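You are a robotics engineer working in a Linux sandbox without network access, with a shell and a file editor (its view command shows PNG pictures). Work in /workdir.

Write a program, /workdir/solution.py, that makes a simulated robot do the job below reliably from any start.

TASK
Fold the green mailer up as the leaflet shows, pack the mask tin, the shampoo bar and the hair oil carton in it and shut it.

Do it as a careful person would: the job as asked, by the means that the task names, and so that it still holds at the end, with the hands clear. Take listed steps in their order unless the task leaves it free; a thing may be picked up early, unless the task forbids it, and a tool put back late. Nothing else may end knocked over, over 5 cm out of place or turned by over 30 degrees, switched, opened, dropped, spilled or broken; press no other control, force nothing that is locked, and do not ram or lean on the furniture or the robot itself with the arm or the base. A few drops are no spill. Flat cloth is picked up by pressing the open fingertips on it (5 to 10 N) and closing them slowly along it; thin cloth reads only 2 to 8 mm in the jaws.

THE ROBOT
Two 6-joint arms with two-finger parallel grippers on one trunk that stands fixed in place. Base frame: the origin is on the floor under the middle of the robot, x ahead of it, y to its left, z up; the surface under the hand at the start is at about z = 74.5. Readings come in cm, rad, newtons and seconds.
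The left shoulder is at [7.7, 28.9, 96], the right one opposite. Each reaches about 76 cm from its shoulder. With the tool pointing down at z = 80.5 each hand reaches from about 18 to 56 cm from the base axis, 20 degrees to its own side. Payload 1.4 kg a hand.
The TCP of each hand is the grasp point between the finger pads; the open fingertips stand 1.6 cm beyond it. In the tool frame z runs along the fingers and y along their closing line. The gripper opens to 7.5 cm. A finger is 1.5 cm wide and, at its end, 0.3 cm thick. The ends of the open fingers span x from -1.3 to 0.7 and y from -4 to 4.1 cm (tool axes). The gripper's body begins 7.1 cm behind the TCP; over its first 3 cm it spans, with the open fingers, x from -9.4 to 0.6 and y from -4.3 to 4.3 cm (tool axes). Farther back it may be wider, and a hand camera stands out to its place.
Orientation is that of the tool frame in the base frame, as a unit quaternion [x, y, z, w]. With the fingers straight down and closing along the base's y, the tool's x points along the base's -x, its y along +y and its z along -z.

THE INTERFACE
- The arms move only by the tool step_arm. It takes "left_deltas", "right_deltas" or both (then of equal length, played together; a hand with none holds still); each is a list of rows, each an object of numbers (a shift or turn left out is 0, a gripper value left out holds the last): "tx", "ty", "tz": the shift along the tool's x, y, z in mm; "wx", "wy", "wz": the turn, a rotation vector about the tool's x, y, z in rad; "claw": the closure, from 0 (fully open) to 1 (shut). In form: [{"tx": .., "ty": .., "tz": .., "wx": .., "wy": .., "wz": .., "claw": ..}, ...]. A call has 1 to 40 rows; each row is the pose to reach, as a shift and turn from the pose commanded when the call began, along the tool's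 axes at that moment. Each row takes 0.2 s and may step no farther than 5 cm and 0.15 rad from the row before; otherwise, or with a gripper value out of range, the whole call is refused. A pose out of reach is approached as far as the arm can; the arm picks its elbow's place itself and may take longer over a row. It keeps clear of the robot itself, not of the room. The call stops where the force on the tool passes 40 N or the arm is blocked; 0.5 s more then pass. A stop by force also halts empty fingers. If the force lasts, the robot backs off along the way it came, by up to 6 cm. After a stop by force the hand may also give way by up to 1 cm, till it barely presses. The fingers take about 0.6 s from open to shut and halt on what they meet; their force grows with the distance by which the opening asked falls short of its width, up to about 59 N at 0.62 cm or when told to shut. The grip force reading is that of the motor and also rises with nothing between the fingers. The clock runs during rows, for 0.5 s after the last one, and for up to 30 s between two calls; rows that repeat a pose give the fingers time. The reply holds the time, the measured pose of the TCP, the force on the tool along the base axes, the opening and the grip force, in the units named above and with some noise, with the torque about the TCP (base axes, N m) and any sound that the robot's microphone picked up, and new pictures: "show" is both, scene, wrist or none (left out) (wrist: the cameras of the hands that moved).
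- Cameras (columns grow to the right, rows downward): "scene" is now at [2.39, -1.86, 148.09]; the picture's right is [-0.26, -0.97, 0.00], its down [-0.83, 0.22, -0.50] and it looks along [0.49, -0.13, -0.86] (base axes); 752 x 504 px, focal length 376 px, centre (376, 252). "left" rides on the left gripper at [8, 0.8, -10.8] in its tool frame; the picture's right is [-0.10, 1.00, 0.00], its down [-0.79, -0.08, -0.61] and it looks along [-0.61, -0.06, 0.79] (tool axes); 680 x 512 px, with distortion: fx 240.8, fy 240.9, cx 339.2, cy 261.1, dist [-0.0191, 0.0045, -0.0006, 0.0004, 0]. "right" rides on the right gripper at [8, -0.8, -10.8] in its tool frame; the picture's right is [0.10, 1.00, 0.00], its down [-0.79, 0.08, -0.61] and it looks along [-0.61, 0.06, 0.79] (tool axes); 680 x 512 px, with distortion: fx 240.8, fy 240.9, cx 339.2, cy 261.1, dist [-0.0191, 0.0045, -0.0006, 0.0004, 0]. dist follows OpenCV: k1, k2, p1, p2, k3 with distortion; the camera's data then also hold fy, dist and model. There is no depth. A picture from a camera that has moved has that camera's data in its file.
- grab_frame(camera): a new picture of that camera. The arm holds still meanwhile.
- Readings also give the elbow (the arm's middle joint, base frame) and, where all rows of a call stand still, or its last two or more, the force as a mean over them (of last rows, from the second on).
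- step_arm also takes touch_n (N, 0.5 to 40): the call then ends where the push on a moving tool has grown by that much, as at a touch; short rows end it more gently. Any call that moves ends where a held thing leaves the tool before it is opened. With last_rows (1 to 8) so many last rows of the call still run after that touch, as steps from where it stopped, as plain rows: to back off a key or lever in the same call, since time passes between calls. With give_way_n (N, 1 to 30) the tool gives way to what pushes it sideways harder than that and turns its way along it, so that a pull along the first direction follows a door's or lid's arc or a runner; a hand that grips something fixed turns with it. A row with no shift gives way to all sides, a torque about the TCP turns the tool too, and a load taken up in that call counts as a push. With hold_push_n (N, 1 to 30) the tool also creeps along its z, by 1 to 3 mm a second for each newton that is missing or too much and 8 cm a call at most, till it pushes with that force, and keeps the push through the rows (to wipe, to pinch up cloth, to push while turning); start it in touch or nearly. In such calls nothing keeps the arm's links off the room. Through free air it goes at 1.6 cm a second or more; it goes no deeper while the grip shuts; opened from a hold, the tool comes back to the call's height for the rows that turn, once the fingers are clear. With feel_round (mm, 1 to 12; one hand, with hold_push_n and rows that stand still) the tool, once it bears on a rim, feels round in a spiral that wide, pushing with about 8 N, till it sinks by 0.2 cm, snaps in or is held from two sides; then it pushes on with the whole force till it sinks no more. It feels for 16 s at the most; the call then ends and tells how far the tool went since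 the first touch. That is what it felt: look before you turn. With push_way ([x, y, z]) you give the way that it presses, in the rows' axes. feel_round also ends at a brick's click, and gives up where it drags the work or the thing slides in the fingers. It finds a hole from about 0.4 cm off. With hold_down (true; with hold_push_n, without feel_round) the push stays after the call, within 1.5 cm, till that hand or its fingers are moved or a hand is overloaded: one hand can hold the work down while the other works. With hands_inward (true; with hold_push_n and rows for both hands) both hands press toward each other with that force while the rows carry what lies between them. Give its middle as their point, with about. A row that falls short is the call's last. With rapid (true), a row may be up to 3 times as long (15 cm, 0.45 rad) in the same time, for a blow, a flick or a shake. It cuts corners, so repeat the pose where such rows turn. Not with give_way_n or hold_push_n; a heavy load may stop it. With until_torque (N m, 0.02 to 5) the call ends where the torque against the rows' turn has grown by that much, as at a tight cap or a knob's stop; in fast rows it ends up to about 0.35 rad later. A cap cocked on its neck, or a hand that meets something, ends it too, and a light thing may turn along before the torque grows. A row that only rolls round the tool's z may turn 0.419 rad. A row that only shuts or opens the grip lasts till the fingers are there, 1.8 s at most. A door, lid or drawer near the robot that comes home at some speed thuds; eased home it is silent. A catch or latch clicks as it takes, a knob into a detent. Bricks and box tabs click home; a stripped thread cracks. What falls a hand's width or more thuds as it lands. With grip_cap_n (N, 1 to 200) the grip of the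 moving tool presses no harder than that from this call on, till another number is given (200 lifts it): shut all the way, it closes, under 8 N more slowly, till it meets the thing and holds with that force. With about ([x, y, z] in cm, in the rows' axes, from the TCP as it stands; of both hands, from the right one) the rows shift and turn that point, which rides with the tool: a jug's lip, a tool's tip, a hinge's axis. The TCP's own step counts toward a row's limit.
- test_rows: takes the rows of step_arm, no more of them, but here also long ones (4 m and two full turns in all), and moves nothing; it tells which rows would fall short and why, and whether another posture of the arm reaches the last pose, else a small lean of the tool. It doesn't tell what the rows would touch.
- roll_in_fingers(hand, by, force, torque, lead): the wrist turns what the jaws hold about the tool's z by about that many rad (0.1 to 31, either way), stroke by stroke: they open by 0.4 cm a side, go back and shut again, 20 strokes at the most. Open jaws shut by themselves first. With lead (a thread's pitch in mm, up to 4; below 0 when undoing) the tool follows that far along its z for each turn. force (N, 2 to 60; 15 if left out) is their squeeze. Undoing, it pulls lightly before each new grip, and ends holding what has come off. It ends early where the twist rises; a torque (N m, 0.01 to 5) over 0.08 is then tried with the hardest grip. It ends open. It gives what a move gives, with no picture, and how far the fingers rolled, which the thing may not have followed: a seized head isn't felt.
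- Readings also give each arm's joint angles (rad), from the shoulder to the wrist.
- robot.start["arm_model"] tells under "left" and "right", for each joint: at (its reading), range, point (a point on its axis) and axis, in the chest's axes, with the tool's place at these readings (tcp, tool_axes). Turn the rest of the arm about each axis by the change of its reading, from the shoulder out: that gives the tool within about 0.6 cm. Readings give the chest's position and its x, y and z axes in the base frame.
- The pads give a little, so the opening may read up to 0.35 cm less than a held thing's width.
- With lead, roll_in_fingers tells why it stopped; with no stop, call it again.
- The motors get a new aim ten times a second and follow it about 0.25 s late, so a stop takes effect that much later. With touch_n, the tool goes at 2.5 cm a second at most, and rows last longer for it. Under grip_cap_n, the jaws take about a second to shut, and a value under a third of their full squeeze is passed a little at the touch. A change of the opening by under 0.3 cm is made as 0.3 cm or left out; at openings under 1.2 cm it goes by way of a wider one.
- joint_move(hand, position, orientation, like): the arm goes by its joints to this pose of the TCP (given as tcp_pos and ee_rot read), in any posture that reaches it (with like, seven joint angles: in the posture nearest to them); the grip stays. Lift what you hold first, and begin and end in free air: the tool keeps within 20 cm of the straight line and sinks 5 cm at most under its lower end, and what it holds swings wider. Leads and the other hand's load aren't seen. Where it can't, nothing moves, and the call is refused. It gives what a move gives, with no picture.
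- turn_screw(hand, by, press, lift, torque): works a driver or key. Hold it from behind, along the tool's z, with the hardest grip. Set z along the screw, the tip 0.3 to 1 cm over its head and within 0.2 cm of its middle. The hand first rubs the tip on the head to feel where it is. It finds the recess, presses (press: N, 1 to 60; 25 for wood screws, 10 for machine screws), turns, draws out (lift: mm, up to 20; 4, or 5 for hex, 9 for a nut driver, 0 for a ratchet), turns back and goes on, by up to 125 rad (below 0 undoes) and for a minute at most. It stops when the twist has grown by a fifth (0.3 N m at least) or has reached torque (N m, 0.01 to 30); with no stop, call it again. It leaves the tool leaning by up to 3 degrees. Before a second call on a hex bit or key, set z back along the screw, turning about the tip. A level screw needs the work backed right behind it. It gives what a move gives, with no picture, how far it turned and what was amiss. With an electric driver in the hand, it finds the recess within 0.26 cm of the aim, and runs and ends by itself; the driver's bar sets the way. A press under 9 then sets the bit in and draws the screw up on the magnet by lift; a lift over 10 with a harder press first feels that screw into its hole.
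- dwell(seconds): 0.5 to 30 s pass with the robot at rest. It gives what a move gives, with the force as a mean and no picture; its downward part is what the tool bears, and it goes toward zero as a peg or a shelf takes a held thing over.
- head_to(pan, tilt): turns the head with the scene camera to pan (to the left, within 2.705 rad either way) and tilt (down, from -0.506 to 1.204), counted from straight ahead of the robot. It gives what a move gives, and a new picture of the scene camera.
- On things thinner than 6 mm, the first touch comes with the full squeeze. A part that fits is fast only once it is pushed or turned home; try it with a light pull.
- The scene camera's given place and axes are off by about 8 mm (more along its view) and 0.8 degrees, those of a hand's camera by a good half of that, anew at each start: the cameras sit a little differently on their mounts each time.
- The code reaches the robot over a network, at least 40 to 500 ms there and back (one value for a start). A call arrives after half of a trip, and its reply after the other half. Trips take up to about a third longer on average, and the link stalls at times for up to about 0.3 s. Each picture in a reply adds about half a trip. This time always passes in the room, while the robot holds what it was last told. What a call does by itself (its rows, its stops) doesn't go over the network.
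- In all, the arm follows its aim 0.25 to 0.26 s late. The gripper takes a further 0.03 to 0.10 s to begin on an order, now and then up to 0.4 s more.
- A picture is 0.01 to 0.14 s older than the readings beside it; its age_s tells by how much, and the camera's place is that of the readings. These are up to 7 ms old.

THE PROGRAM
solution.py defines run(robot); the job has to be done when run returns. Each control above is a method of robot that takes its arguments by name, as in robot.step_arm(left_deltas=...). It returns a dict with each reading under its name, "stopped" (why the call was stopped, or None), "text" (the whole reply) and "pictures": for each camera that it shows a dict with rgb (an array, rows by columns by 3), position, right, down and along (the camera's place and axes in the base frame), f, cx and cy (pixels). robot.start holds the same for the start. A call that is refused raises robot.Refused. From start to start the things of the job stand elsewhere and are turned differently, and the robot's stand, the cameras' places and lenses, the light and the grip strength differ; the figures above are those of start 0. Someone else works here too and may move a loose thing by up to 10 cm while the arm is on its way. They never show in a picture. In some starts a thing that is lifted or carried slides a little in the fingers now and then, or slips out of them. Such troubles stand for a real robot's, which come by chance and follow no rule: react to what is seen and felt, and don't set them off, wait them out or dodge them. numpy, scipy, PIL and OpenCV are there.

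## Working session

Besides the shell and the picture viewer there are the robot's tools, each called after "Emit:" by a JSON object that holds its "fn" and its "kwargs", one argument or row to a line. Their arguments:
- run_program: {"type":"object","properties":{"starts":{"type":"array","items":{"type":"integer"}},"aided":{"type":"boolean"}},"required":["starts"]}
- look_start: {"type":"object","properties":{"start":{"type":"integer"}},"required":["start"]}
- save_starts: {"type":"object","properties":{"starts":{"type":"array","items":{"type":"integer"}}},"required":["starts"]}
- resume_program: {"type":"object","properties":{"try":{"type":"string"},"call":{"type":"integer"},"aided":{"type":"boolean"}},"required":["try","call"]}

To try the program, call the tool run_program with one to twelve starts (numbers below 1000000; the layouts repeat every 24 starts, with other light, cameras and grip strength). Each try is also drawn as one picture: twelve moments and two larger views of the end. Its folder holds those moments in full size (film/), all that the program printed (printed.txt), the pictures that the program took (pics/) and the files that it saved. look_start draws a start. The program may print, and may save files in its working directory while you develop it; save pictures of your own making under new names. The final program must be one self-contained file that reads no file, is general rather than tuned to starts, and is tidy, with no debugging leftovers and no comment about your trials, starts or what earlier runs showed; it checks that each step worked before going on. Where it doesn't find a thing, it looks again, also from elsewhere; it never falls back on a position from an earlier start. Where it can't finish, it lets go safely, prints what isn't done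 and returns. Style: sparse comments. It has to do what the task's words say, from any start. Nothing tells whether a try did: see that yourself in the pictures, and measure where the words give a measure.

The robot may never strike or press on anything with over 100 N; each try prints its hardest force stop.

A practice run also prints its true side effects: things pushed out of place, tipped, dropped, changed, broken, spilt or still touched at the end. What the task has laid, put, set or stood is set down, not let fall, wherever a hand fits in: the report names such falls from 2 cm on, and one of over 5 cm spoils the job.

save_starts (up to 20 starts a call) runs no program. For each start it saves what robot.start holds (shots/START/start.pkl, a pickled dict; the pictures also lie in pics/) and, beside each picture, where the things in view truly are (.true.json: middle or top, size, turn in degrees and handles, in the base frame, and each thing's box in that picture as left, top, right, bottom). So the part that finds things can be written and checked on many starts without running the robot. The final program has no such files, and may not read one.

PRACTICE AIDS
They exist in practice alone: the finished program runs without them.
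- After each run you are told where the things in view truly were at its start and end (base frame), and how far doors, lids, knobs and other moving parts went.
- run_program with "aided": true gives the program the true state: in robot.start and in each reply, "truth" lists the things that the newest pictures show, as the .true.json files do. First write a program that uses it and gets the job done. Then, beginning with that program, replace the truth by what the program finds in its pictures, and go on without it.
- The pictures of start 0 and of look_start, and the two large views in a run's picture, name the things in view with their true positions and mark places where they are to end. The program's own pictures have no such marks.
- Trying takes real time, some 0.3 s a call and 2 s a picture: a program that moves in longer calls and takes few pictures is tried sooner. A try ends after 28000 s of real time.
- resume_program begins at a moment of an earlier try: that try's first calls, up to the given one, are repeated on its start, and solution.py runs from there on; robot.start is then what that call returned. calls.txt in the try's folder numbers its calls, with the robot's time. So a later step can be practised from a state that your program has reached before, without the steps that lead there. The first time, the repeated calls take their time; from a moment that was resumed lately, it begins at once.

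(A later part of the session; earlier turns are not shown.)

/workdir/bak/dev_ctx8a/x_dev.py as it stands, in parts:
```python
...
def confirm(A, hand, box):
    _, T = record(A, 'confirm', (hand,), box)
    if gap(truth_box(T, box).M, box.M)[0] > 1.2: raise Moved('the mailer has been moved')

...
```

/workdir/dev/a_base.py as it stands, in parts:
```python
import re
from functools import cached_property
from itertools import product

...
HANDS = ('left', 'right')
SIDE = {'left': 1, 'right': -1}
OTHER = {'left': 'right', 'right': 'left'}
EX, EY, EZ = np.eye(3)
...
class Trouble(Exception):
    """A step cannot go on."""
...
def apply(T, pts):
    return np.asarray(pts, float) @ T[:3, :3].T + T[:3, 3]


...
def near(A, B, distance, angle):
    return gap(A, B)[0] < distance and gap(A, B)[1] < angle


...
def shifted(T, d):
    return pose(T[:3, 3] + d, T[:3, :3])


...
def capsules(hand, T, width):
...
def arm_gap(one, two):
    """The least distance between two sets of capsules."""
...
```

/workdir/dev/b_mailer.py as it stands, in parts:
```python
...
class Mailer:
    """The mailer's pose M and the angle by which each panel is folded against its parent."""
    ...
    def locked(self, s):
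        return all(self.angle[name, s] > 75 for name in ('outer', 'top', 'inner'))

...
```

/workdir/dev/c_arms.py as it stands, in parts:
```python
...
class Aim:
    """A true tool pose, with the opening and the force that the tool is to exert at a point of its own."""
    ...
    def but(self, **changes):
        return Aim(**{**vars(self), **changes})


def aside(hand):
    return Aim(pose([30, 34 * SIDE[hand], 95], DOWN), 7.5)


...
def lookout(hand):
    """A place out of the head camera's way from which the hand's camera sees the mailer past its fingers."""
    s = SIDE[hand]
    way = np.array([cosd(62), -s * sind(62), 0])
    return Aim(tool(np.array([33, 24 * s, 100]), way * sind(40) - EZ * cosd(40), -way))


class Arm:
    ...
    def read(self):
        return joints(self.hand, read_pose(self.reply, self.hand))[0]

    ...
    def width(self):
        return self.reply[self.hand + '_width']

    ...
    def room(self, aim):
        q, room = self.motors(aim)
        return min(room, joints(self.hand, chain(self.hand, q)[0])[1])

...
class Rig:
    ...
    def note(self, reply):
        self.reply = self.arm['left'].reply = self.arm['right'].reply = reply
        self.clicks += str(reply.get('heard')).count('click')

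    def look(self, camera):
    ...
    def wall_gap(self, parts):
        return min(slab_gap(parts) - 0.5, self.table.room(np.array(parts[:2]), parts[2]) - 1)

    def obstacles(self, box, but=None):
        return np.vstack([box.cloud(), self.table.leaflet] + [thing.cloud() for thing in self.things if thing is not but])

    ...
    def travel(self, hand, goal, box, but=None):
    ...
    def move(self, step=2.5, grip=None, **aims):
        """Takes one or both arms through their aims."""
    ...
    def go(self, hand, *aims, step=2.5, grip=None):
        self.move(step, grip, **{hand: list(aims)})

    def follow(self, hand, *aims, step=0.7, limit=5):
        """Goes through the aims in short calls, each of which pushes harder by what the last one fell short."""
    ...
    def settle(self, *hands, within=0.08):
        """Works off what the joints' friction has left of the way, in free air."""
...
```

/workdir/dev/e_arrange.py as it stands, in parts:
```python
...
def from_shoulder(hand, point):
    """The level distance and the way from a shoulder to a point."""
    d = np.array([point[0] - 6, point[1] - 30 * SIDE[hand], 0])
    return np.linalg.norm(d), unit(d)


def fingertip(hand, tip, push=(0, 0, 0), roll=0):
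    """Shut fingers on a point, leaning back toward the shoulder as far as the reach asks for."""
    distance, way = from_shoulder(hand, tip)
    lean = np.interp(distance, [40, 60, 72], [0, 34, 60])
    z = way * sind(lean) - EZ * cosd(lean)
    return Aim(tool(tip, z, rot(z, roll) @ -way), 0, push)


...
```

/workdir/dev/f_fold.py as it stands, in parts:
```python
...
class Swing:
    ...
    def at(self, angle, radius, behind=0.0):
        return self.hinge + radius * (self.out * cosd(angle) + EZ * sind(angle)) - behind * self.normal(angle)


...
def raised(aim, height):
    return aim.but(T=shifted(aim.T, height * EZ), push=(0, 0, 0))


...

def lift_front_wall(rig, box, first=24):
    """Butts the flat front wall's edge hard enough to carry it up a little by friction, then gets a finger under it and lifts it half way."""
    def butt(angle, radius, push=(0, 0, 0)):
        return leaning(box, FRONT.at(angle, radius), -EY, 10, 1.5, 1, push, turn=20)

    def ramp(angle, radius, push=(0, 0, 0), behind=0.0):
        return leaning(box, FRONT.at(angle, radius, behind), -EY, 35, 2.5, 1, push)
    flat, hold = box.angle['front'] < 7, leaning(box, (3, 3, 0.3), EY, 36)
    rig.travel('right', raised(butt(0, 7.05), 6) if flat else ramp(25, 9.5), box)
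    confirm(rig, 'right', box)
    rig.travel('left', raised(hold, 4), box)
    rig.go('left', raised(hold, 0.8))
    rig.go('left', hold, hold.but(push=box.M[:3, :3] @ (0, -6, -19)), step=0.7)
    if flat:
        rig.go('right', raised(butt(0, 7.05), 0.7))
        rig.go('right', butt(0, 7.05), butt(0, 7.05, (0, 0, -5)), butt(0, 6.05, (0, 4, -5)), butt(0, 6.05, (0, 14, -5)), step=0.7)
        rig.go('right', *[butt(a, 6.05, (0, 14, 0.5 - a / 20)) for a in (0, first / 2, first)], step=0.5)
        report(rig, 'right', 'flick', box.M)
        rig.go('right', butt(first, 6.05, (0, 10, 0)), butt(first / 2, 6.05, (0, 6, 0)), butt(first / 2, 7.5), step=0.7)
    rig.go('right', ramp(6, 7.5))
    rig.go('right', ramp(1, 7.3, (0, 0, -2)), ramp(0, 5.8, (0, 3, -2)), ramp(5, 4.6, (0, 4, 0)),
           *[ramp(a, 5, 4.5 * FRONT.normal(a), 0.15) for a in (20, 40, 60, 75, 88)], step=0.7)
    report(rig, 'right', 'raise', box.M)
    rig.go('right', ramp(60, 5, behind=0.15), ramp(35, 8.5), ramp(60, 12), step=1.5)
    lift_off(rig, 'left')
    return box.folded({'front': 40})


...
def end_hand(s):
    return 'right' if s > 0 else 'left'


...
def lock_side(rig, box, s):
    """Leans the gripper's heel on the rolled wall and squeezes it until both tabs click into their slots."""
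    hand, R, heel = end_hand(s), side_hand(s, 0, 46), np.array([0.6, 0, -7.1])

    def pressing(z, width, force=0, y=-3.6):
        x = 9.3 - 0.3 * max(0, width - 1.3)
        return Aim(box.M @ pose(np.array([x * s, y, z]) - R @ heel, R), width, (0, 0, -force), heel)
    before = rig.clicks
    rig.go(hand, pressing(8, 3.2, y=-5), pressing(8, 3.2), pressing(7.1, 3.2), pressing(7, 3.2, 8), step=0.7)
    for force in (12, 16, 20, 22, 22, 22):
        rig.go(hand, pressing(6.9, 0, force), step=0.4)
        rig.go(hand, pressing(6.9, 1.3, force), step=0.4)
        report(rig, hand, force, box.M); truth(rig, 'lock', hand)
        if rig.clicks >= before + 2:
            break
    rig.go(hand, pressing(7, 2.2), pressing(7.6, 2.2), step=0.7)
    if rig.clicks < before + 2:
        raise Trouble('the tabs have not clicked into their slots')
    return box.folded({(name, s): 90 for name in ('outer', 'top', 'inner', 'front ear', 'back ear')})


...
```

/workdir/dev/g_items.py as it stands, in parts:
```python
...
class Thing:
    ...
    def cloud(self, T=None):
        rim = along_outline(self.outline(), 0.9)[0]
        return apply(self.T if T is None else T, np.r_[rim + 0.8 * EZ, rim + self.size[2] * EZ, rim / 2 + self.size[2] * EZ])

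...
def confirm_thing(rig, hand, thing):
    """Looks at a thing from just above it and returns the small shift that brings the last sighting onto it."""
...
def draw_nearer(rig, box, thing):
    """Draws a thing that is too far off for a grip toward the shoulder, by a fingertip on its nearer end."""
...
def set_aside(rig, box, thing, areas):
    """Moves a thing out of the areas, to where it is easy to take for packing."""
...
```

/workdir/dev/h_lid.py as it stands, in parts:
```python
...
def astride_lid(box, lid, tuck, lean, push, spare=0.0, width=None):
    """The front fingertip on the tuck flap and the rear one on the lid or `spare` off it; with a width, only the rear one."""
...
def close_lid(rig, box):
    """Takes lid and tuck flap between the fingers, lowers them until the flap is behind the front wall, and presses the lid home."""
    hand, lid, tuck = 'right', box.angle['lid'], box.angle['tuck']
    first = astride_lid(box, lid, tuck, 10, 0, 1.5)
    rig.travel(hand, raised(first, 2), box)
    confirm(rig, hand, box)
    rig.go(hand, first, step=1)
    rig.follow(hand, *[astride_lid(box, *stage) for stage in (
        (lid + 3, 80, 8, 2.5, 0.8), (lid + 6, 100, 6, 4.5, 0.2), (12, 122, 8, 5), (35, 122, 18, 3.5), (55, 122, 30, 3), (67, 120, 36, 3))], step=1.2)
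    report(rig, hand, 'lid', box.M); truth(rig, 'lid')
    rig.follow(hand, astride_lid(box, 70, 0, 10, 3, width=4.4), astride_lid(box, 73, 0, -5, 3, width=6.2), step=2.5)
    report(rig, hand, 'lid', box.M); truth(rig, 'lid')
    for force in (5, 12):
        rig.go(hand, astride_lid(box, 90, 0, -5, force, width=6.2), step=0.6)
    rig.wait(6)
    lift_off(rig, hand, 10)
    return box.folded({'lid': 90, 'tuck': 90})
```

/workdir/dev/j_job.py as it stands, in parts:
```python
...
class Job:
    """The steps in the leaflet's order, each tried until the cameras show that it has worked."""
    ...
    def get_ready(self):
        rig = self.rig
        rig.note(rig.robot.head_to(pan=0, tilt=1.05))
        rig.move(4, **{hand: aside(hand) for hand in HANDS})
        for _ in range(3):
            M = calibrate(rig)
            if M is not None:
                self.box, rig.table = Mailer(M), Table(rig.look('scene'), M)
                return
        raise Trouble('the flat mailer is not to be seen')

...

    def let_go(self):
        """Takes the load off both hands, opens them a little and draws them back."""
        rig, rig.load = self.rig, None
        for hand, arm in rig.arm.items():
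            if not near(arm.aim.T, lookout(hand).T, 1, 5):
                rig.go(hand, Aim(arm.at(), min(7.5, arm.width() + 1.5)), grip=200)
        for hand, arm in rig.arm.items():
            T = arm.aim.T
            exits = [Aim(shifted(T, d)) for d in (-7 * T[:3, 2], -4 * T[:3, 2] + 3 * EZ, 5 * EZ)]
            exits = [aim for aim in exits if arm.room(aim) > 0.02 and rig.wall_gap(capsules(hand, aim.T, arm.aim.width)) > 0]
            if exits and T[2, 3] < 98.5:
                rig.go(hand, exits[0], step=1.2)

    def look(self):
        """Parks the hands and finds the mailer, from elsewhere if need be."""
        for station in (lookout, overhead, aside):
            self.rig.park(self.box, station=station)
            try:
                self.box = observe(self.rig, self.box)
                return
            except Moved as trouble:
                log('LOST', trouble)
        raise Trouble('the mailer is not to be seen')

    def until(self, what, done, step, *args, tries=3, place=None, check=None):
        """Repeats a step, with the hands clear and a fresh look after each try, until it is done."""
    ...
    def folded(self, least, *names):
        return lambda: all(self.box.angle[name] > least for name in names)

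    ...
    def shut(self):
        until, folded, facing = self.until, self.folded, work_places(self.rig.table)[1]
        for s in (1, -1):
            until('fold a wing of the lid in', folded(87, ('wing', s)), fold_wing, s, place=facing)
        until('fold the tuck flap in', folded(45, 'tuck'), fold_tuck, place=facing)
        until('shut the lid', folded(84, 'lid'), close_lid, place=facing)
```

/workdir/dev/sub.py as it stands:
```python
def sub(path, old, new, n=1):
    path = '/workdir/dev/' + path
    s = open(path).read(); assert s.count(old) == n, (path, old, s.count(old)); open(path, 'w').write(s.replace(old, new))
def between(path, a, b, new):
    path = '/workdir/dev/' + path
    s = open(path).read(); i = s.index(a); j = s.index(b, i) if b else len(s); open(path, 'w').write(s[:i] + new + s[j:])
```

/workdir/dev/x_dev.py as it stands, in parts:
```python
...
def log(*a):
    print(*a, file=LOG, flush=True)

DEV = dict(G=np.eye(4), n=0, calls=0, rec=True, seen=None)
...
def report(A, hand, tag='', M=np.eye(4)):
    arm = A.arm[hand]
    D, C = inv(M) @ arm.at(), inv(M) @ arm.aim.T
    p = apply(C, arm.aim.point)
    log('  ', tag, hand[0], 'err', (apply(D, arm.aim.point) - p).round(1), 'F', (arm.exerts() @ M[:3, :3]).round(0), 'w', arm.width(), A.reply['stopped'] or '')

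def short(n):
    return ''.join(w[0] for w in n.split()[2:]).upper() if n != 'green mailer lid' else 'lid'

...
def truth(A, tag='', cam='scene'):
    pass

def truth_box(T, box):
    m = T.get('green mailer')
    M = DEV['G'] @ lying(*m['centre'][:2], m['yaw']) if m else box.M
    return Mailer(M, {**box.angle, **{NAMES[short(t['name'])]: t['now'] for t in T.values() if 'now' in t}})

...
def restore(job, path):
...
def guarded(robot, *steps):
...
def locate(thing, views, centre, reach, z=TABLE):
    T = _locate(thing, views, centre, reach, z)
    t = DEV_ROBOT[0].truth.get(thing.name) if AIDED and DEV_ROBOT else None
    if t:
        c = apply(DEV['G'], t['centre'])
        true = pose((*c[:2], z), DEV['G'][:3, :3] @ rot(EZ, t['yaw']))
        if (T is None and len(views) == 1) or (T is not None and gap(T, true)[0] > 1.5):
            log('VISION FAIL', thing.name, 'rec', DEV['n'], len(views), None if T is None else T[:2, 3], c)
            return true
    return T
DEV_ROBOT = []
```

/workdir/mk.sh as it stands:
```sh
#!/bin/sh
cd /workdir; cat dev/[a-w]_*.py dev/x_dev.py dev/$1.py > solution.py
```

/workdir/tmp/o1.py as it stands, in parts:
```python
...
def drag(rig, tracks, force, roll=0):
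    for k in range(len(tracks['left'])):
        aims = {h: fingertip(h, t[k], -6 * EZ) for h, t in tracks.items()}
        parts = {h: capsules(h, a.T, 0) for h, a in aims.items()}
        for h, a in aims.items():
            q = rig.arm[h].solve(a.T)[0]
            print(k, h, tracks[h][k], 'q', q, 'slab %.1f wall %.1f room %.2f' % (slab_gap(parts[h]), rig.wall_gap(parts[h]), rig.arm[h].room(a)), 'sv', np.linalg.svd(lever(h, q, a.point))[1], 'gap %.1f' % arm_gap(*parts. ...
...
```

Emit:
{"fn": "resume_program", "kwargs": {
  "try": "060_start19",
  "call": 68,
  "aided": true
}}

```text
start 19: the program ran to its end; ended at 136 s after 30 calls; force stops 0; side effects: none; picture: runs/066_start19/film.png
truly, at the start (base frame, cm): green mailer middle [46.1, -0.7, 74.6], turned -76.0 degrees; mask tin middle [65.2, -27.9, 75.7], turned 84.0 degrees; green mailer inside top [46.5, -0.6, 74.8], turned -76.0 degrees; shampoo bar middle [36.1, 26.1, 75.5], turned 105.0 degrees; hair oil carton middle [75.9, 14.9, 75.6], turned 178.0 degrees; green mailer left inner wall middle [41.5, 18.6, 74.6], turned to 0.0 degrees (shut 90.0, open 0.0); green mailer left wall top middle [42.3, 15.3, 74.6], turned to 0.0 degrees (shut 90.0, open 0.0); green mailer right front ear middle [40.5, -14.4, 74.6], turned to -0.0 degrees (shut 90.0, open 0.0); green mailer left front ear middle [34.9, 8.9, 74.6], turned to -0.0 degrees (shut 90.0, open 0.0); green mailer left outer wall middle [43.1, 11.9, 74.6], turned to -0.0 degrees (shut 90.0, open 0.0); green mailer front wall middle [37.6, -2.8, 74.6], turned to 0.0 degrees (shut 90.0, open 0.0); green mailer left back ear middle [51.8, 13.0, 74.6], turned to 0.0 degrees (shut 90.0, open 0.0); green mailer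 right outer wall middle [49.2, -13.4, 74.6], turned to -0.0 degrees (shut 90.0, open 0.0); green mailer right wall top middle [50.0, -16.7, 74.6], turned to 0.0 degrees (shut 90.0, open 0.0); green mailer right inner wall middle [50.8, -20.1, 74.6], turned to 0.0 degrees (shut 90.0, open 0.0); green mailer right back ear middle [57.4, -10.3, 74.6], turned to 0.0 degrees (shut 90.0, open 0.0)
truly, at the end (base frame, cm): green mailer middle [46.1, -0.7, 74.7], turned -76.0 degrees; mask tin middle [65.2, -27.9, 75.7], turned 84.0 degrees; green mailer inside top [46.5, -0.6, 74.8], turned -76.0 degrees; shampoo bar middle [36.1, 26.1, 75.5], turned 105.0 degrees; hair oil carton middle [73.5, 15.2, 75.9], turned -160.0 degrees; green mailer tuck flap middle [71.1, 5.3, 74.7], turned to -0.1 degrees (shut 90.0, open 0.0); green mailer left lid wing middle [60.6, 14.1, 74.7], turned to 0.0 degrees (shut 90.0, open 0.0); green mailer lid middle [63.1, 3.4, 74.7], turned to 0.0 degrees (shut 90.0, open 0.0); green mailer left back ear middle [51.8, 13.0, 74.7], turned to 0.0 degrees (shut 90.0, open 0.0); green mailer back wall middle [54.7, 1.3, 74.7], turned to 0.0 degrees (shut 90.0, open 0.0); green mailer right lid wing middle [65.7, -7.3, 74.7], turned to -0.0 degrees (shut 90.0, open 0.0); leaflet middle [93.6, 1.5, 87.8], turned -98.0 degrees; green mailer right back ear middle [57.4, -10.3, 74.7], turned to -0.0 degrees (shut 90.0, open 0.0); green mailer right front ear middle [40.5, -14.4, 74.7], turned to -0.0 degrees (shut 90.0, open 0.0); green mailer left outer wall middle [43.1, 11.9, 74.7], turned to 0.0 degrees (shut 90.0, open 0.0); green mailer left wall top middle [42.3, 15.3, 74.7], turned to -0.0 degrees (shut 90.0, open 0.0)
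truly, parts that move: green mailer left inner wall turns from 90 (shut) to 0 (open) degrees: 0 at the start, 0 to 0 on the way, 0 at the end; green mailer left wall top turns from 90 (shut) to 0 (open) degrees: 0 at the start, 0 to 0 on the way, -0 at the end; green mailer right front ear turns from 90 (shut) to 0 (open) degrees: -0 at the start, -0 to -0 on the way, -0 at the end; green mailer left front ear turns from 90 (shut) to 0 (open) degrees: -0 at the start, -0 to -0 on the way, -0 at the end; green mailer left outer wall turns from 90 (shut) to 0 (open) degrees: -0 at the start, -0 to -0 on the way, 0 at the end; green mailer front wall turns from 90 (shut) to 0 (open) degrees: 0 at the start, 0 to 0 on the way, 0 at the end; green mailer left back ear turns from 90 (shut) to 0 (open) degrees: 0 at the start, 0 to 0 on the way, 0 at the end; green mailer right outer wall turns from 90 (shut) to 0 (open) degrees: -0 at the start, -0 to -0 on the way, -0 at the end
```

```bash
cd /workdir && cat runs/066_start19/log.txt | cut -c1-200
```

```text
0_0 tip [75.08 16.46 77.22] F [ 0.3 -0.1 -3.5] thing (array([74.03, 16.36, 75.6 ]), 178.0, 0)
0_1 tip [74.1  16.49 77.26] F [-1.3  0.2 -3.4] thing (array([73.73, 16.46, 75.6 ]), 178.0, 0)
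0_2 tip [73.12 16.77 77.25] F [-2.3  0.3 -2.9] thing (array([73.43, 16.46, 75.6 ]), 178.0, 0)
0_4 tip [69.71 17.39 74.9 ] F [-0.3  0.1 -1.8] thing (array([71.63, 16.65, 75.9 ]), -155.0, 87)
0_up tip [71.   16.68 80.66] F [ 0.7  0.1 -0.4] thing (array([71.63, 16.65, 75.9 ]), -155.0, 87)
1_0 tip [72.84 16.65 77.3 ] F [-0.9 -0.2 -5.3] thing (array([71.73, 16.65, 75.9 ]), 176.0, 79)
STOP 136.2 stopped in row 5 (left hand): the arm was blocked (hand on something outside); the commanded pose is now the measured one
FAILED 136.2 Traceback (most recent call last):
  File "solution.py", line 2138, in exp
    rig.go(hand, fingertip(hand, tip - d * way, -force * EZ - 0.38 * force * way, roll=roll), step=0.5)
    ~~~~~~^^^^^^^^^^^^^^^^^^^^^^^^^^^^^^^^^^^^^^^^^^^^^^^^^^^^^^^^^^^^^^^^^^^^^^^^^^^^^^^^^^^^^^^^^^^^^
  File "solution.py", line 924, in go
    self.move(step, grip, **{hand: list(aims)})
    ~~~~~~~~~^^^^^^^^^^^^^^^^^^^^^^^^^^^^^^^^^^
  File "solution.py", line 918, in move
    raise Trouble(why)
<run_path>.Trouble: stopped in row 5 (left hand): the arm was blocked (hand on something outside); the commanded pose is now the measured one
```

```bash
cd /workdir && python3 - <<'EOF'
exec(open('/workdir/dev/sub.py').read())
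between('g_items.py', 'def draw_nearer(', 'def set_aside(', '''def draw_nearer(rig, box, thing):
    """Hooks a fingertip over the far side of a thing that is too far off for a grip, and draws it toward the shoulder."""
    hand = 'left' if thing.T[1, 3] > 0 else 'right'
    way, roll, hooks = from_shoulder(hand, thing.T[:3, 3])[1], 100 * SIDE[hand], []
    for out, depth in [(way, thing.size[0])] if thing.round else [(s * thing.T[:3, k], thing.size[k]) for s in (1, -1) for k in (0, 1)]:
        tip = thing.T[:3, 3] + (depth / 2 + 1) * out + (way - out * (way @ out)) + (thing.size[2] - 0.2) * EZ
        hooks += [(out @ way, tip, out)] * int(from_shoulder(hand, tip)[0] < 76)
    if not hooks:
        raise Trouble(f'the {thing.name} is out of reach')
    _, tip, out = max(hooks, key=lambda hook: hook[0])
    others, track = cKDTree(rig.obstacles(box, thing)[:, :2]), [tip]
    while len(track) < 11 and others.query((thing.cloud() - len(track) * out)[:, :2])[0].min() > 0.3:
        track.append(track[-1] - out)
    rig.travel(hand, fingertip(hand, tip + 3 * EZ, roll=roll), box)
    rig.settle(hand)
    drag(rig, {hand: track}, 2, roll)
    thing.T = shifted(thing.T, track[-1] - tip)
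    rig.go(hand, rig.arm[hand].aim.but(width=7.5))
    confirm_thing(rig, hand, thing)


''')
EOF
cat > dev/e2.py <<'EOF'


def exp(job):
    restore(job, '060_start19/cp_68')
    rig, box, thing, hand = job.rig, job.box, job.things[2], 'left'
    for k in range(2):
        try:
            draw_nearer(rig, box, thing)
        except Trouble as t: log('T', t)
        rig.robot.truth = {}
        rig.look('scene'); t = rig.robot.truth.get(thing.name)
        log(thing.T[:3, 3], t and (apply(DEV['G'], t['centre']), t['yaw'], t['tilt']))
        box = Mailer(shifted(box.M, (0, -20, 0)))

def run(robot):
    guarded(robot, exp)
EOF
./mk.sh e2
```

```text
(no output)
```

Emit:
{"fn": "resume_program", "kwargs": {
  "try": "060_start19",
  "call": 68,
  "aided": true
}}

```text
start 19: the program ran to its end; ended at 138 s after 22 calls; force stops 0; side effects: none; picture: runs/067_start19/film.png
truly, at the start (base frame, cm): green mailer middle [46.1, -0.7, 74.6], turned -76.0 degrees; mask tin middle [65.2, -27.9, 75.7], turned 84.0 degrees; green mailer inside top [46.5, -0.6, 74.8], turned -76.0 degrees; shampoo bar middle [36.1, 26.1, 75.5], turned 105.0 degrees; hair oil carton middle [75.9, 14.9, 75.6], turned 178.0 degrees; green mailer left inner wall middle [41.5, 18.6, 74.6], turned to 0.0 degrees (shut 90.0, open 0.0); green mailer left wall top middle [42.3, 15.3, 74.6], turned to 0.0 degrees (shut 90.0, open 0.0); green mailer right front ear middle [40.5, -14.4, 74.6], turned to -0.0 degrees (shut 90.0, open 0.0); green mailer left front ear middle [34.9, 8.9, 74.6], turned to -0.0 degrees (shut 90.0, open 0.0); green mailer left outer wall middle [43.1, 11.9, 74.6], turned to -0.0 degrees (shut 90.0, open 0.0); green mailer front wall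 middle [37.6, -2.8, 74.6], turned to 0.0 degrees (shut 90.0, open 0.0); green mailer left back ear middle [51.8, 13.0, 74.6], turned to 0.0 degrees (shut 90.0, open 0.0); green mailer right outer wall middle [49.2, -13.4, 74.6], turned to -0.0 degrees (shut 90.0, open 0.0); green mailer right wall top middle [50.0, -16.7, 74.6], turned to 0.0 degrees (shut 90.0, open 0.0); green mailer right inner wall middle [50.8, -20.1, 74.6], turned to 0.0 degrees (shut 90.0, open 0.0); green mailer right back ear middle [57.4, -10.3, 74.6], turned to 0.0 degrees (shut 90.0, open 0.0)
truly, at the end (base frame, cm): green mailer middle [39.6, -4.3, 74.6], turned -67.0 degrees; mask tin middle [65.2, -27.9, 75.7], turned 84.0 degrees; green mailer inside top [39.9, -4.2, 74.8], turned -67.0 degrees; shampoo bar middle [36.1, 26.1, 75.5], turned 105.0 degrees; hair oil carton middle [65.2, 15.7, 75.6], turned 175.0 degrees; green mailer tuck flap middle [63.3, 5.7, 74.7], turned to -0.0 degrees (shut 90.0, open 0.0); green mailer left lid wing middle [51.4, 12.6, 74.7], turned to 0.0 degrees (shut 90.0, open 0.0); green mailer lid middle [55.6, 2.4, 74.7], turned to 0.0 degrees (shut 90.0, open 0.0); green mailer right lid wing middle [60.0, -7.7, 74.7], turned to 0.0 degrees (shut 90.0, open 0.0); green mailer left back ear middle [42.9, 10.1, 74.7], turned to 0.0 degrees (shut 90.0, open 0.0); green mailer back wall middle [47.7, -0.9, 74.6], turned to 0.0 degrees (shut 90.0, open 0.0); green mailer right front ear middle [36.2, -18.8, 74.7], turned to 0.0 degrees (shut 90.0, open 0.0); green mailer right inner wall middle [47.3, -22.7, 74.7], turned to -0.0 degrees (shut 90.0, open 0.0); leaflet middle [93.6, 1.5, 87.8], turned -98.0 degrees; green mailer right wall top middle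 [46.0, -19.5, 74.7], turned to 0.0 degrees (shut 90.0, open 0.0); green mailer right outer wall middle [44.6, -16.3, 74.7], turned to 0.0 degrees (shut 90.0, open 0.0)
truly, parts that move: green mailer left inner wall turns from 90 (shut) to 0 (open) degrees: 0 at the start, 0 to 0 on the way, 0 at the end; green mailer left wall top turns from 90 (shut) to 0 (open) degrees: 0 at the start, 0 to 0 on the way, 0 at the end; green mailer right front ear turns from 90 (shut) to 0 (open) degrees: -0 at the start, -0 to -0 on the way, 0 at the end; green mailer left front ear turns from 90 (shut) to 0 (open) degrees: -0 at the start, -0 to -0 on the way, -0 at the end; green mailer left outer wall turns from 90 (shut) to 0 (open) degrees: -0 at the start, -0 to -0 on the way, -0 at the end; green mailer front wall turns from 90 (shut) to 0 (open) degrees: 0 at the start, 0 to 0 on the way, 0 at the end; green mailer left back ear turns from 90 (shut) to 0 (open) degrees: 0 at the start, 0 to 0 on the way, 0 at the end; green mailer right outer wall turns from 90 (shut) to 0 (open) degrees: -0 at the start, -0 to -0 on the way, 0 at the end
```

```bash
cd /workdir && cat runs/067_start19/log.txt | cut -c1-200
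```

```text
   dragged l err [0.2 0.2 0.4] F [-1. -0. -2.] w 0.0 
VISION FAIL hair oil carton rec 1 1 None [73.13 16.46 75.6 ]
   seen hair oil carton [ 0.13 -0.04] 3
[73.13 16.46 74.5 ] (array([73.13, 16.46, 75.6 ]), 177.0, 0)
   dragged l err [ 0.1 -0.   0.1] F [-0.  0. -2.] w 0.0 
   seen hair oil carton [0.1 0.2] 1
[63.24 17.11 74.5 ] (array([63.33, 17.09, 75.6 ]), 175.0, 0)
FINISHED 137.6
```

```bash
cd /workdir && python3 - <<'EOF'
exec(open('/workdir/dev/sub.py').read())
sub('f_fold.py', '''            break
    rig.go(hand, pressing(7, 2.2), pressing(7.6, 2.2), step=0.7)
''', '''            break
    peek(rig, s)
    rig.go(hand, pressing(6.9, 1.5, 21), step=0.4)
    peek(rig, s)
    rig.go(hand, pressing(7, 2.2), pressing(7.6, 2.2), step=0.7)
    peek(rig, s)
''')
sub('f_fold.py', 'first=24', 'first=27')
sub('x_dev.py', 'def truth_box(', '''def peek(A, s):
    A.robot.truth = {}
    A.look('scene'); A.look(end_hand(-s))
    log('      peek', {short(n): t['now'] for n, t in A.robot.truth.items() if 'now' in t and ('top' in n or 'inner' in n or 'front wall' in n)})

def truth_box(''')
between('j_job.py', '    def let_go(self):', '    def look(self):', '''    def let_go(self):
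        """Takes the load off both hands, opens them a little and draws them back."""
        rig, rig.load = self.rig, None
        busy = [arm for arm in rig.arm.values() if not near(arm.aim.T, lookout(arm.hand).T, 1, 5)]
        for arm in busy:
            with suppress(Trouble):
                rig.go(arm.hand, Aim(arm.at(), min(7.5, arm.width() + 1.5)), grip=200)
        for arm in busy:
            T, other = arm.aim.T, rig.arm[OTHER[arm.hand]].parts()
            for way in (-8 * T[:3, 2], -4 * T[:3, 2] + 4 * EZ, 6 * EZ, 4 * SIDE[arm.hand] * EY):
                aim = Aim(shifted(T, way))
                parts = capsules(arm.hand, aim.T, arm.aim.width)
                if arm.room(aim) > 0.02 and rig.wall_gap(parts) > 0 and arm_gap(parts, other) > min(2, arm_gap(arm.parts(), other)):
                    with suppress(Trouble):
                        rig.go(arm.hand, aim, step=1.2)
                    break

''')
sub('a_base.py', 'import re\n', 'import re\nfrom contextlib import suppress\n')
EOF
cat > dev/e2.py <<'EOF'


def exp(job):
    restore(job, '060_start20/cp_351')
    job.until('roll a side wall in', lambda: job.box.locked(1), fold_side, 1)

def run(robot):
    guarded(robot, exp, Job.pack, Job.shut)
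EOF
./mk.sh e2
```

```text
(no output)
```

Emit:
{"fn": "resume_program", "kwargs": {
  "try": "060_start20",
  "call": 351,
  "aided": true
}}

```text
start 20: the program ran to its end; ended at 1372 s after 222 calls; force stops 0; side effects: none; picture: runs/068_start20/film.png
truly, at the start (base frame, cm): green mailer middle [45.3, -9.3, 74.6], turned -178.0 degrees; mask tin middle [45.7, -48.8, 75.7], turned -178.0 degrees; green mailer inside top [45.3, -9.7, 74.8], turned -178.0 degrees; shampoo bar middle [52.6, 21.5, 75.5], turned 30.0 degrees; hair oil carton middle [36.5, 28.7, 75.6], turned 93.0 degrees; green mailer right back ear middle [33.7, -18.4, 74.6], turned to 0.0 degrees (shut 90.0, open 0.0); green mailer right front ear middle [32.9, -1.1, 74.6], turned to -0.0 degrees (shut 90.0, open 0.0); green mailer right lid wing middle [35.0, -27.2, 74.6], turned to 0.0 degrees (shut 90.0, open 0.0); green mailer right outer wall middle [32.3, -9.8, 74.6], turned to -0.0 degrees (shut 90.0, open 0.0); green mailer right wall top middle [28.8, -10.0, 74.6], turned to 0.0 degrees (shut 90.0, open 0.0); green mailer back wall middle [45.6, -18.1, 74.6], turned to -0.0 degrees (shut 90.0, open 0.0); green mailer lid middle [46.0, -26.7, 74.6], turned to -0.0 degrees (shut 90.0, open 0.0); green mailer right inner wall middle [25.4, -10.1, 74.6], turned to 0.0 degrees (shut 90.0, open 0.0); green mailer front wall middle [44.9, -0.5, 74.6], turned to 0.0 degrees (shut 90.0, open 0.0); green mailer tuck flap middle [46.4, -35.0, 74.6], turned to -0.0 degrees (shut 90.0, open 0.0); green mailer left lid wing middle [57.0, -26.3, 74.6], turned to 0.0 degrees (shut 90.0, open 0.0)
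truly, at the end (base frame, cm): green mailer right wall top middle [42.0, -9.5, 81.0], turned to 89.6 degrees (shut 90.0, open 0.0); green mailer left wall top middle [41.1, 9.5, 80.9], turned to 90.5 degrees (shut 90.0, open 0.0); green mailer right outer wall middle [42.0, -9.9, 77.8], turned to 89.6 degrees (shut 90.0, open 0.0); green mailer left outer wall middle [41.0, 9.8, 77.8], turned to 89.6 degrees (shut 90.0, open 0.0); green mailer right lid wing middle [42.1, -8.6, 78.4], turned to 92.2 degrees (shut 90.0, open 0.0); green mailer right inner wall middle [42.0, -9.2, 77.9], turned to 89.8 degrees (shut 90.0, open 0.0); green mailer left lid wing middle [41.2, 8.5, 78.4], turned to 94.3 degrees (shut 90.0, open 0.0); green mailer left inner wall middle [41.1, 9.1, 77.8], turned to 88.8 degrees (shut 90.0, open 0.0); green mailer lid middle [41.6, 0.0, 80.7], turned to 91.2 degrees (shut 90.0, open 0.0); green mailer front wall middle [35.9, -0.3, 77.8], turned to 89.2 degrees (shut 90.0, open 0.0); green mailer back wall middle [47.1, 0.2, 77.8], turned to 91.2 degrees (shut 90.0, open 0.0)
truly, parts that move: green mailer right back ear turns from 90 (shut) to 0 (open) degrees: 0 at the start, -2.2 to 147.6 on the way, 89.5 at the end; green mailer right front ear turns from 90 (shut) to 0 (open) degrees: -0 at the start, -0 to 159 on the way, 89.5 at the end; green mailer right lid wing turns from 90 (shut) to 0 (open) degrees: 0 at the start, 0 to 161.2 on the way, 92.2 at the end; green mailer right outer wall turns from 90 (shut) to 0 (open) degrees: -0 at the start, -0 to 90.4 on the way, 89.6 at the end; green mailer right wall top turns from 90 (shut) to 0 (open) degrees: 0 at the start, -0.3 to 98.1 on the way, 89.6 at the end; green mailer back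 wall turns from 90 (shut) to 0 (open) degrees: -0 at the start, -0.3 to 135.6 on the way, 91.2 at the end; green mailer lid turns from 90 (shut) to 0 (open) degrees: -0 at the start, -10.9 to 91.2 on the way, 91.2 at the end; green mailer right inner wall turns from 90 (shut) to 0 (open) degrees: 0 at the start, 0 to 108.8 on the way, 89.8 at the end
```

```bash
cd /workdir; cat runs/068_start20/log.txt | cut -c1-170 | grep -vE "^   (cp|seen|taken|over|down)|held off|things|inside"
```

```text
== roll a side wall in 875.1
      obs28 q0.94 [42.4 -0.3] -91 FW=88 BW=88 RFE=85 RBE=88 LFE=90 LBE=90 LOW=90 LWT=90 LIW=90
      obs29 q0.84 [42.5  0.1] -90 RFE=83/90 ROW=91 RWT=9 RIW=11 RLW=5/0
   upper r err [-0.3  0.2  0.4] F [ 1. -0. -1.] w 3.43 
EXTRA 922.2 heard click, click
   12 r err [-0.2 -0.3  0. ] F [  1.   1. -12.] w 1.34 
      peek {'LIW': 88.4, 'RIW': 96.4, 'RWT': 82.9, 'LWT': 92.1, 'FW': 88.5}
      peek {'LIW': 88.4, 'RIW': 89.4, 'RWT': 90.0, 'LWT': 92.1, 'FW': 88.7}
      peek {'LIW': 88.4, 'RIW': 89.3, 'RWT': 90.0, 'LWT': 92.1, 'FW': 88.8}
      obs30 q0.95 [42.7  0. ] -89 RFE=90 RWT=90 RIW=90 RLW=0
== pack the mask tin 942.8
      obs33 q0.95 [42.7  0. ] -89
== pack the shampoo bar 990.1
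      obs36 q0.95 [42.8  0. ] -89
== pack the hair oil carton 1036.8
      obs39 q0.94 [42.7 -0. ] -89
== fold a wing of the lid in 1119.2
      obs40 q0.91 [42.4 -0.3] -89 FW=92/89
   wing r err [0.7 0.9 0. ] F [-2. -2. -0.] w 1.08 
      obs41 q0.93 [42.4 -0.1] -89 FW=89 RLW=91
== fold a wing of the lid in 1184.3
      obs42 q0.91 [42.1 -0.1] -89 BW=91 RLW=95/92
   wing l err [-0.8  1.   0.2] F [ 3. -3. -1.] w 1.06 
      obs43 q0.91 [42.1 -0.1] -89 RLW=92 LLW=96
== fold the tuck flap in 1258.4
      obs44 q0.89 [41.8 -0.4] -89
   tuck r err [-0.2 -0.4  0.2] F [-2.  3. -1.] w 0.21 
      obs45 q0.93 [41.7 -0.1] -88 TF=58
== shut the lid 1316.2
   lid r err [ 0.2 -0.5 -0.7] F [ 0.  1. -3.] w 4.12 
   lid r err [-0.2  0.   0.1] F [ 0. -1. -1.] w 6.22 
      obs46 q0.95 [41.3  0.1] -88 lid=93 TF=90
FINISHED 1370.8
```

```bash
cd /workdir && python3 - <<'EOF'
exec(open('/workdir/dev/sub.py').read())
sub('f_fold.py', '''    peek(rig, s)
    rig.go(hand, pressing(6.9, 1.5, 21), step=0.4)
    peek(rig, s)
    rig.go(hand, pressing(7, 2.2), pressing(7.6, 2.2), step=0.7)
    peek(rig, s)
''', '''    rig.go(hand, pressing(6.9, 1.5, 21), step=0.4)
    rig.go(hand, pressing(7, 2.2), pressing(7.6, 2.2), step=0.7)
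''')
sub('j_job.py', '''        rig.note(rig.robot.head_to(pan=0, tilt=1.05))
        rig.move(4, **{hand: aside(hand) for hand in HANDS})
        for _ in range(3):
''', '''        rig.move(4, **{hand: aside(hand) for hand in HANDS})
        for pan, tilt in (0, 1.05), (0, 1.05), (0, 0.95), (0.25, 1), (-0.25, 1):
            rig.note(rig.robot.head_to(pan=pan, tilt=tilt))
''')
sub('j_job.py', "folded(84, 'lid')", "folded(86, 'lid')")
between('h_lid.py', "    first = astride_lid(", "    report(rig, hand, 'lid'", '''
    def stage(lid, tuck, push, spare=0.0):
        return astride_lid(box, lid, tuck, np.interp(lid, [0, 8, 12, 35, 55, 67], [10, 6, 8, 18, 30, 36]), push, spare)
    first = stage(lid, tuck, 0, 1.5)
    rig.travel(hand, raised(first, 2), box)
    confirm(rig, hand, box)
    rig.go(hand, first, step=1)
    creep = np.interp(lid, [20, 55], [3, 0])
    rig.follow(hand, stage(lid + creep, max(tuck, 80), 2.5, 0.8), stage(lid + 2 * creep, 100, 4.5, 0.2), stage(max(lid + 2 * creep, 12), 122, 5),
               *[stage(a, 122, 3.5) for a in (35, 55) if a > lid + 8], stage(67, 120, 3), step=1.2)
''')
sub('x_dev.py', '''            return true
''', '')
EOF
sed -n '/^def close_lid/,$p' dev/h_lid.py; ./mk.sh e1; timeout 500 ./dry 6 2>&1 | tail -5
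```

```text
def close_lid(rig, box):
    """Takes lid and tuck flap between the fingers, lowers them until the flap is behind the front wall, and presses the lid home."""
    hand, lid, tuck = 'right', box.angle['lid'], box.angle['tuck']

    def stage(lid, tuck, push, spare=0.0):
        return astride_lid(box, lid, tuck, np.interp(lid, [0, 8, 12, 35, 55, 67], [10, 6, 8, 18, 30, 36]), push, spare)
    first = stage(lid, tuck, 0, 1.5)
    rig.travel(hand, raised(first, 2), box)
    confirm(rig, hand, box)
    rig.go(hand, first, step=1)
    creep = np.interp(lid, [20, 55], [3, 0])
    rig.follow(hand, stage(lid + creep, max(tuck, 80), 2.5, 0.8), stage(lid + 2 * creep, 100, 4.5, 0.2), stage(max(lid + 2 * creep, 12), 122, 5),
               *[stage(a, 122, 3.5) for a in (35, 55) if a > lid + 8], stage(67, 120, 3), step=1.2)
    report(rig, hand, 'lid', box.M); truth(rig, 'lid')
    rig.follow(hand, astride_lid(box, 70, 0, 10, 3, width=4.4), astride_lid(box, 73, 0, -5, 3, width=6.2), step=2.5)
    report(rig, hand, 'lid', box.M); truth(rig, 'lid')
    for force in (5, 12):
        rig.go(hand, astride_lid(box, 90, 0, -5, force, width=6.2), step=0.6)
    rig.wait(6)
    lift_off(rig, hand, 10)
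    return box.folded({'lid': 90, 'tuck': 90})
6 dry ok 694 s 312 calls 166 cpu
```

Emit:
{"fn": "run_program", "kwargs": {
  "starts": [4,6,7,8,10,11,13,14,17,18,21,22],
  "aided": true
}}

```text
start 4: the program ran to its end; ended at 1257 s after 584 calls; force stops 0; side effects: none; picture: runs/069_start4/film.png
truly, at the start (base frame, cm): green mailer middle [43.2, -0.1, 74.6], turned -104.0 degrees; mask tin middle [45.2, -34.3, 75.7], turned -46.0 degrees; green mailer inside top [43.6, -0.2, 74.8], turned -104.0 degrees; shampoo bar middle [49.0, 29.8, 75.5], turned -90.0 degrees; hair oil carton middle [61.8, 17.9, 75.6], turned -42.0 degrees; green mailer right front ear middle [31.9, -9.6, 74.6], turned to -0.0 degrees (shut 90.0, open 0.0); green mailer right outer wall middle [40.1, -12.7, 74.6], turned to -0.0 degrees (shut 90.0, open 0.0); green mailer right wall top middle [39.2, -16.1, 74.6], turned to 0.0 degrees (shut 90.0, open 0.0); green mailer front wall middle [34.7, 2.0, 74.6], turned to 0.0 degrees (shut 90.0, open 0.0); green mailer right inner wall middle [38.4, -19.4, 74.6], turned to 0.0 degrees (shut 90.0, open 0.0); green mailer right back ear middle [48.7, -13.9, 74.6], turned to 0.0 degrees (shut 90.0, open 0.0); green mailer back wall middle [51.8, -2.3, 74.6], turned to -0.0 degrees (shut 90.0, open 0.0); green mailer left front ear middle [37.8, 13.6, 74.6], turned to -0.0 degrees (shut 90.0, open 0.0); green mailer left outer wall middle [46.4, 12.5, 74.6], turned to -0.0 degrees (shut 90.0, open 0.0); green mailer right lid wing middle [57.5, -15.1, 74.6], turned to 0.0 degrees (shut 90.0, open 0.0); green mailer lid middle [60.2, -4.4, 74.6], turned to -0.0 degrees (shut 90.0, open 0.0)
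truly, at the end (base frame, cm): green mailer right wall top middle [39.9, -8.9, 81.0], turned to 90.3 degrees (shut 90.0, open 0.0); green mailer left wall top middle [40.6, 10.1, 81.0], turned to 90.1 degrees (shut 90.0, open 0.0); green mailer right outer wall middle [39.9, -9.2, 77.8], turned to 89.6 degrees (shut 90.0, open 0.0); green mailer right lid wing middle [40.0, -7.8, 78.4], turned to 95.7 degrees (shut 90.0, open 0.0); green mailer right inner wall middle [39.9, -8.5, 77.8], turned to 89.0 degrees (shut 90.0, open 0.0); green mailer left outer wall middle [40.6, 10.5, 77.8], turned to 89.6 degrees (shut 90.0, open 0.0); green mailer left lid wing middle [40.7, 9.2, 78.4], turned to 92.9 degrees (shut 90.0, open 0.0); green mailer left inner wall middle [40.6, 9.7, 77.9], turned to 89.2 degrees (shut 90.0, open 0.0); green mailer lid middle [40.3, 0.6, 80.7], turned to 91.2 degrees (shut 90.0, open 0.0); green mailer front wall middle [34.6, 0.8, 77.8], turned to 89.2 degrees (shut 90.0, open 0.0); green mailer back wall middle [45.8, 0.4, 77.8], turned to 91.2 degrees (shut 90.0, open 0.0)
truly, parts that move: green mailer right front ear turns from 90 (shut) to 0 (open) degrees: -0 at the start, -0 to 161.1 on the way, 89.5 at the end; green mailer right outer wall turns from 90 (shut) to 0 (open) degrees: -0 at the start, -0 to 90.4 on the way, 89.6 at the end; green mailer right wall top turns from 90 (shut) to 0 (open) degrees: 0 at the start, -0.3 to 98.4 on the way, 90.3 at the end; green mailer front wall turns from 90 (shut) to 0 (open) degrees: 0 at the start, 0 to 104 on the way, 89.2 at the end; green mailer right inner wall turns from 90 (shut) to 0 (open) degrees: 0 at the start, 0 to 106.1 on the way, 89 at the end; green mailer right back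 ear turns from 90 (shut) to 0 (open) degrees: 0 at the start, -2.3 to 149 on the way, 89.5 at the end; green mailer back wall turns from 90 (shut) to 0 (open) degrees: -0 at the start, -0.3 to 135.6 on the way, 91.2 at the end; green mailer left front ear turns from 90 (shut) to 0 (open) degrees: -0 at the start, -0 to 159.6 on the way, 89.6 at the end

start 6: the program ran to its end; ended at 1204 s after 525 calls; force stops 0; side effects: none; picture: runs/069_start6/film.png
truly, at the start (base frame, cm): green mailer middle [44.0, -8.5, 74.6], turned -1.0 degrees; mask tin middle [52.8, -29.9, 75.7], turned -41.0 degrees; green mailer inside top [44.0, -8.1, 74.8], turned -1.0 degrees; shampoo bar middle [34.7, 27.6, 75.5], turned -108.0 degrees; hair oil carton middle [59.1, 24.8, 75.6], turned -104.0 degrees; green mailer left lid wing middle [33.1, 9.1, 74.6], turned to 0.0 degrees (shut 90.0, open 0.0); green mailer left back ear middle [32.0, 0.3, 74.6], turned to 0.0 degrees (shut 90.0, open 0.0); green mailer tuck flap middle [44.2, 17.2, 74.6], turned to -0.0 degrees (shut 90.0, open 0.0); green mailer lid middle [44.1, 9.0, 74.6], turned to -0.0 degrees (shut 90.0, open 0.0); green mailer left front ear middle [31.9, -17.0, 74.6], turned to -0.0 degrees (shut 90.0, open 0.0); green mailer left outer wall middle [31.0, -8.4, 74.6], turned to -0.0 degrees (shut 90.0, open 0.0); green mailer left wall top middle [27.5, -8.3, 74.6], turned to 0.0 degrees (shut 90.0, open 0.0); green mailer left inner wall middle [24.0, -8.3, 74.6], turned to 0.0 degrees (shut 90.0, open 0.0); green mailer back wall middle [44.0, 0.3, 74.6], turned to -0.0 degrees (shut 90.0, open 0.0); green mailer front wall middle [43.9, -17.3, 74.6], turned to 0.0 degrees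 (shut 90.0, open 0.0); green mailer right lid wing middle [55.1, 8.9, 74.6], turned to 0.0 degrees (shut 90.0, open 0.0)
truly, at the end (base frame, cm): green mailer left wall top middle [40.4, 10.5, 81.0], turned to 90.3 degrees (shut 90.0, open 0.0); green mailer right wall top middle [39.5, -8.5, 81.0], turned to 90.0 degrees (shut 90.0, open 0.0); green mailer left outer wall middle [40.4, 10.8, 77.8], turned to 89.6 degrees (shut 90.0, open 0.0); green mailer left lid wing middle [40.4, 9.7, 78.4], turned to 90.5 degrees (shut 90.0, open 0.0); green mailer left inner wall middle [40.3, 10.1, 77.8], turned to 89.0 degrees (shut 90.0, open 0.0); green mailer right outer wall middle [39.5, -8.8, 77.8], turned to 89.6 degrees (shut 90.0, open 0.0); green mailer right lid wing middle [39.6, -7.6, 78.4], turned to 92.0 degrees (shut 90.0, open 0.0); green mailer right inner wall middle [39.5, -8.1, 77.9], turned to 89.3 degrees (shut 90.0, open 0.0); green mailer lid middle [40.0, 1.0, 80.7], turned to 91.3 degrees (shut 90.0, open 0.0); green mailer front wall middle [34.3, 1.3, 77.8], turned to 89.3 degrees (shut 90.0, open 0.0); green mailer back wall middle [45.5, 0.7, 77.8], turned to 91.1 degrees (shut 90.0, open 0.0)
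truly, parts that move: green mailer left lid wing turns from 90 (shut) to 0 (open) degrees: 0 at the start, -0.1 to 152.4 on the way, 90.5 at the end; green mailer left back ear turns from 90 (shut) to 0 (open) degrees: 0 at the start, -1.8 to 146 on the way, 89.5 at the end; green mailer tuck flap turns from 90 (shut) to 0 (open) degrees: -0 at the start, -0 to 133 on the way, 88.3 at the end; green mailer lid turns from 90 (shut) to 0 (open) degrees: -0 at the start, -10.4 to 91.3 on the way, 91.3 at the end; green mailer left front ear turns from 90 (shut) to 0 (open) degrees: -0 at the start, -0 to 159.3 on the way, 89.5 at the end; green mailer left outer wall turns from 90 (shut) to 0 (open) degrees: -0 at the start, -0 to 90.4 on the way, 89.6 at the end; green mailer left wall top turns from 90 (shut) to 0 (open) degrees: 0 at the start, 0 to 98.2 on the way, 90.3 at the end; green mailer left inner wall turns from 90 (shut) to 0 (open) degrees: 0 at the start, 0 to 104.8 on the way, 89 at the end

start 7: the program ran to its end; ended at 1442 s after 571 calls; force stops 0; side effects: none; picture: runs/069_start7/film.png
truly, at the start (base frame, cm): green mailer middle [50.3, -3.6, 74.6], turned 113.0 degrees; mask tin middle [41.7, -31.3, 75.7], turned -110.0 degrees; green mailer inside top [49.9, -3.8, 74.8], turned 113.0 degrees; shampoo bar middle [62.3, 19.4, 75.5], turned -100.0 degrees; hair oil carton middle [33.7, 21.5, 75.6], turned 160.0 degrees; green mailer tuck flap middle [26.6, -13.5, 74.6], turned to -0.0 degrees (shut 90.0, open 0.0); green mailer lid middle [34.2, -10.3, 74.6], turned to -0.0 degrees (shut 90.0, open 0.0); green mailer left lid wing middle [38.4, -20.5, 74.6], turned to 0.0 degrees (shut 90.0, open 0.0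); green mailer back wall middle [42.2, -7.0, 74.6], turned to -0.0 degrees (shut 90.0, open 0.0); green mailer right lid wing middle [29.9, -0.2, 74.6], turned to 0.0 degrees (shut 90.0, open 0.0); green mailer left back ear middle [46.9, -18.0, 74.6], turned to 0.0 degrees (shut 90.0, open 0.0); green mailer right back ear middle [37.7, 4.1, 74.6], turned to 0.0 degrees (shut 90.0, open 0.0); green mailer left outer wall middle [55.3, -15.6, 74.6], turned to -0.0 degrees (shut 90.0, open 0.0); green mailer left wall top middle [56.6, -18.8, 74.6], turned to 0.0 degrees (shut 90.0, open 0.0); green mailer right outer wall middle [45.3, 8.4, 74.6], turned to -0.0 degrees (shut 90.0, open 0.0); green mailer left inner wall middle [58.0, -22.0, 74.6], turned to 0.0 degrees (shut 90.0, open 0.0)
truly, at the end (base frame, cm): green mailer left wall top middle [41.8, 10.7, 81.0], turned to 89.9 degrees (shut 90.0, open 0.0); green mailer right wall top middle [41.4, -8.3, 81.0], turned to 89.5 degrees (shut 90.0, open 0.0); green mailer right outer wall middle [41.4, -8.7, 77.8], turned to 89.6 degrees (shut 90.0, open 0.0); green mailer left outer wall middle [41.9, 11.0, 77.8], turned to 89.6 degrees (shut 90.0, open 0.0); green mailer right lid wing middle [41.5, -7.5, 78.4], turned to 89.1 degrees (shut 90.0, open 0.0); green mailer left lid wing middle [41.9, 9.7, 78.4], turned to 94.4 degrees (shut 90.0, open 0.0); green mailer left inner wall middle [41.8, 10.3, 77.9], turned to 89.5 degrees (shut 90.0, open 0.0); green mailer right inner wall middle [41.4, -7.9, 77.9], turned to 89.9 degrees (shut 90.0, open 0.0); green mailer lid middle [41.6, 1.2, 80.7], turned to 91.2 degrees (shut 90.0, open 0.0); green mailer front wall middle [35.9, 1.3, 77.8], turned to 89.2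 degrees (shut 90.0, open 0.0); green mailer back wall middle [47.2, 1.1, 77.8], turned to 91.2 degrees (shut 90.0, open 0.0)
truly, parts that move: green mailer tuck flap turns from 90 (shut) to 0 (open) degrees: -0 at the start, -0.6 to 130.1 on the way, 88.4 at the end; green mailer lid turns from 90 (shut) to 0 (open) degrees: -0 at the start, -11 to 91.2 on the way, 91.2 at the end; green mailer left lid wing turns from 90 (shut) to 0 (open) degrees: 0 at the start, 0 to 161.5 on the way, 94.4 at the end; green mailer back wall turns from 90 (shut) to 0 (open) degrees: -0 at the start, -0.3 to 135.1 on the way, 91.2 at the end; green mailer right lid wing turns from 90 (shut) to 0 (open) degrees: 0 at the start, 0 to 155.6 on the way, 89.1 at the end; green mailer left back ear turns from 90 (shut) to 0 (open) degrees: 0 at the start, -1.4 to 144 on the way, 89.5 at the end; green mailer right back ear turns from 90 (shut) to 0 (open) degrees: 0 at the start, -1.4 to 149 on the way, 89.5 at the end; green mailer left outer wall turns from 90 (shut) to 0 (open) degrees: -0 at the start, -0 to 90.4 on the way, 89.6 at the end

start 8: the program ran to its end; ended at 110 s after 68 calls; force stops 0; side effects: none; picture: runs/069_start8/film.png
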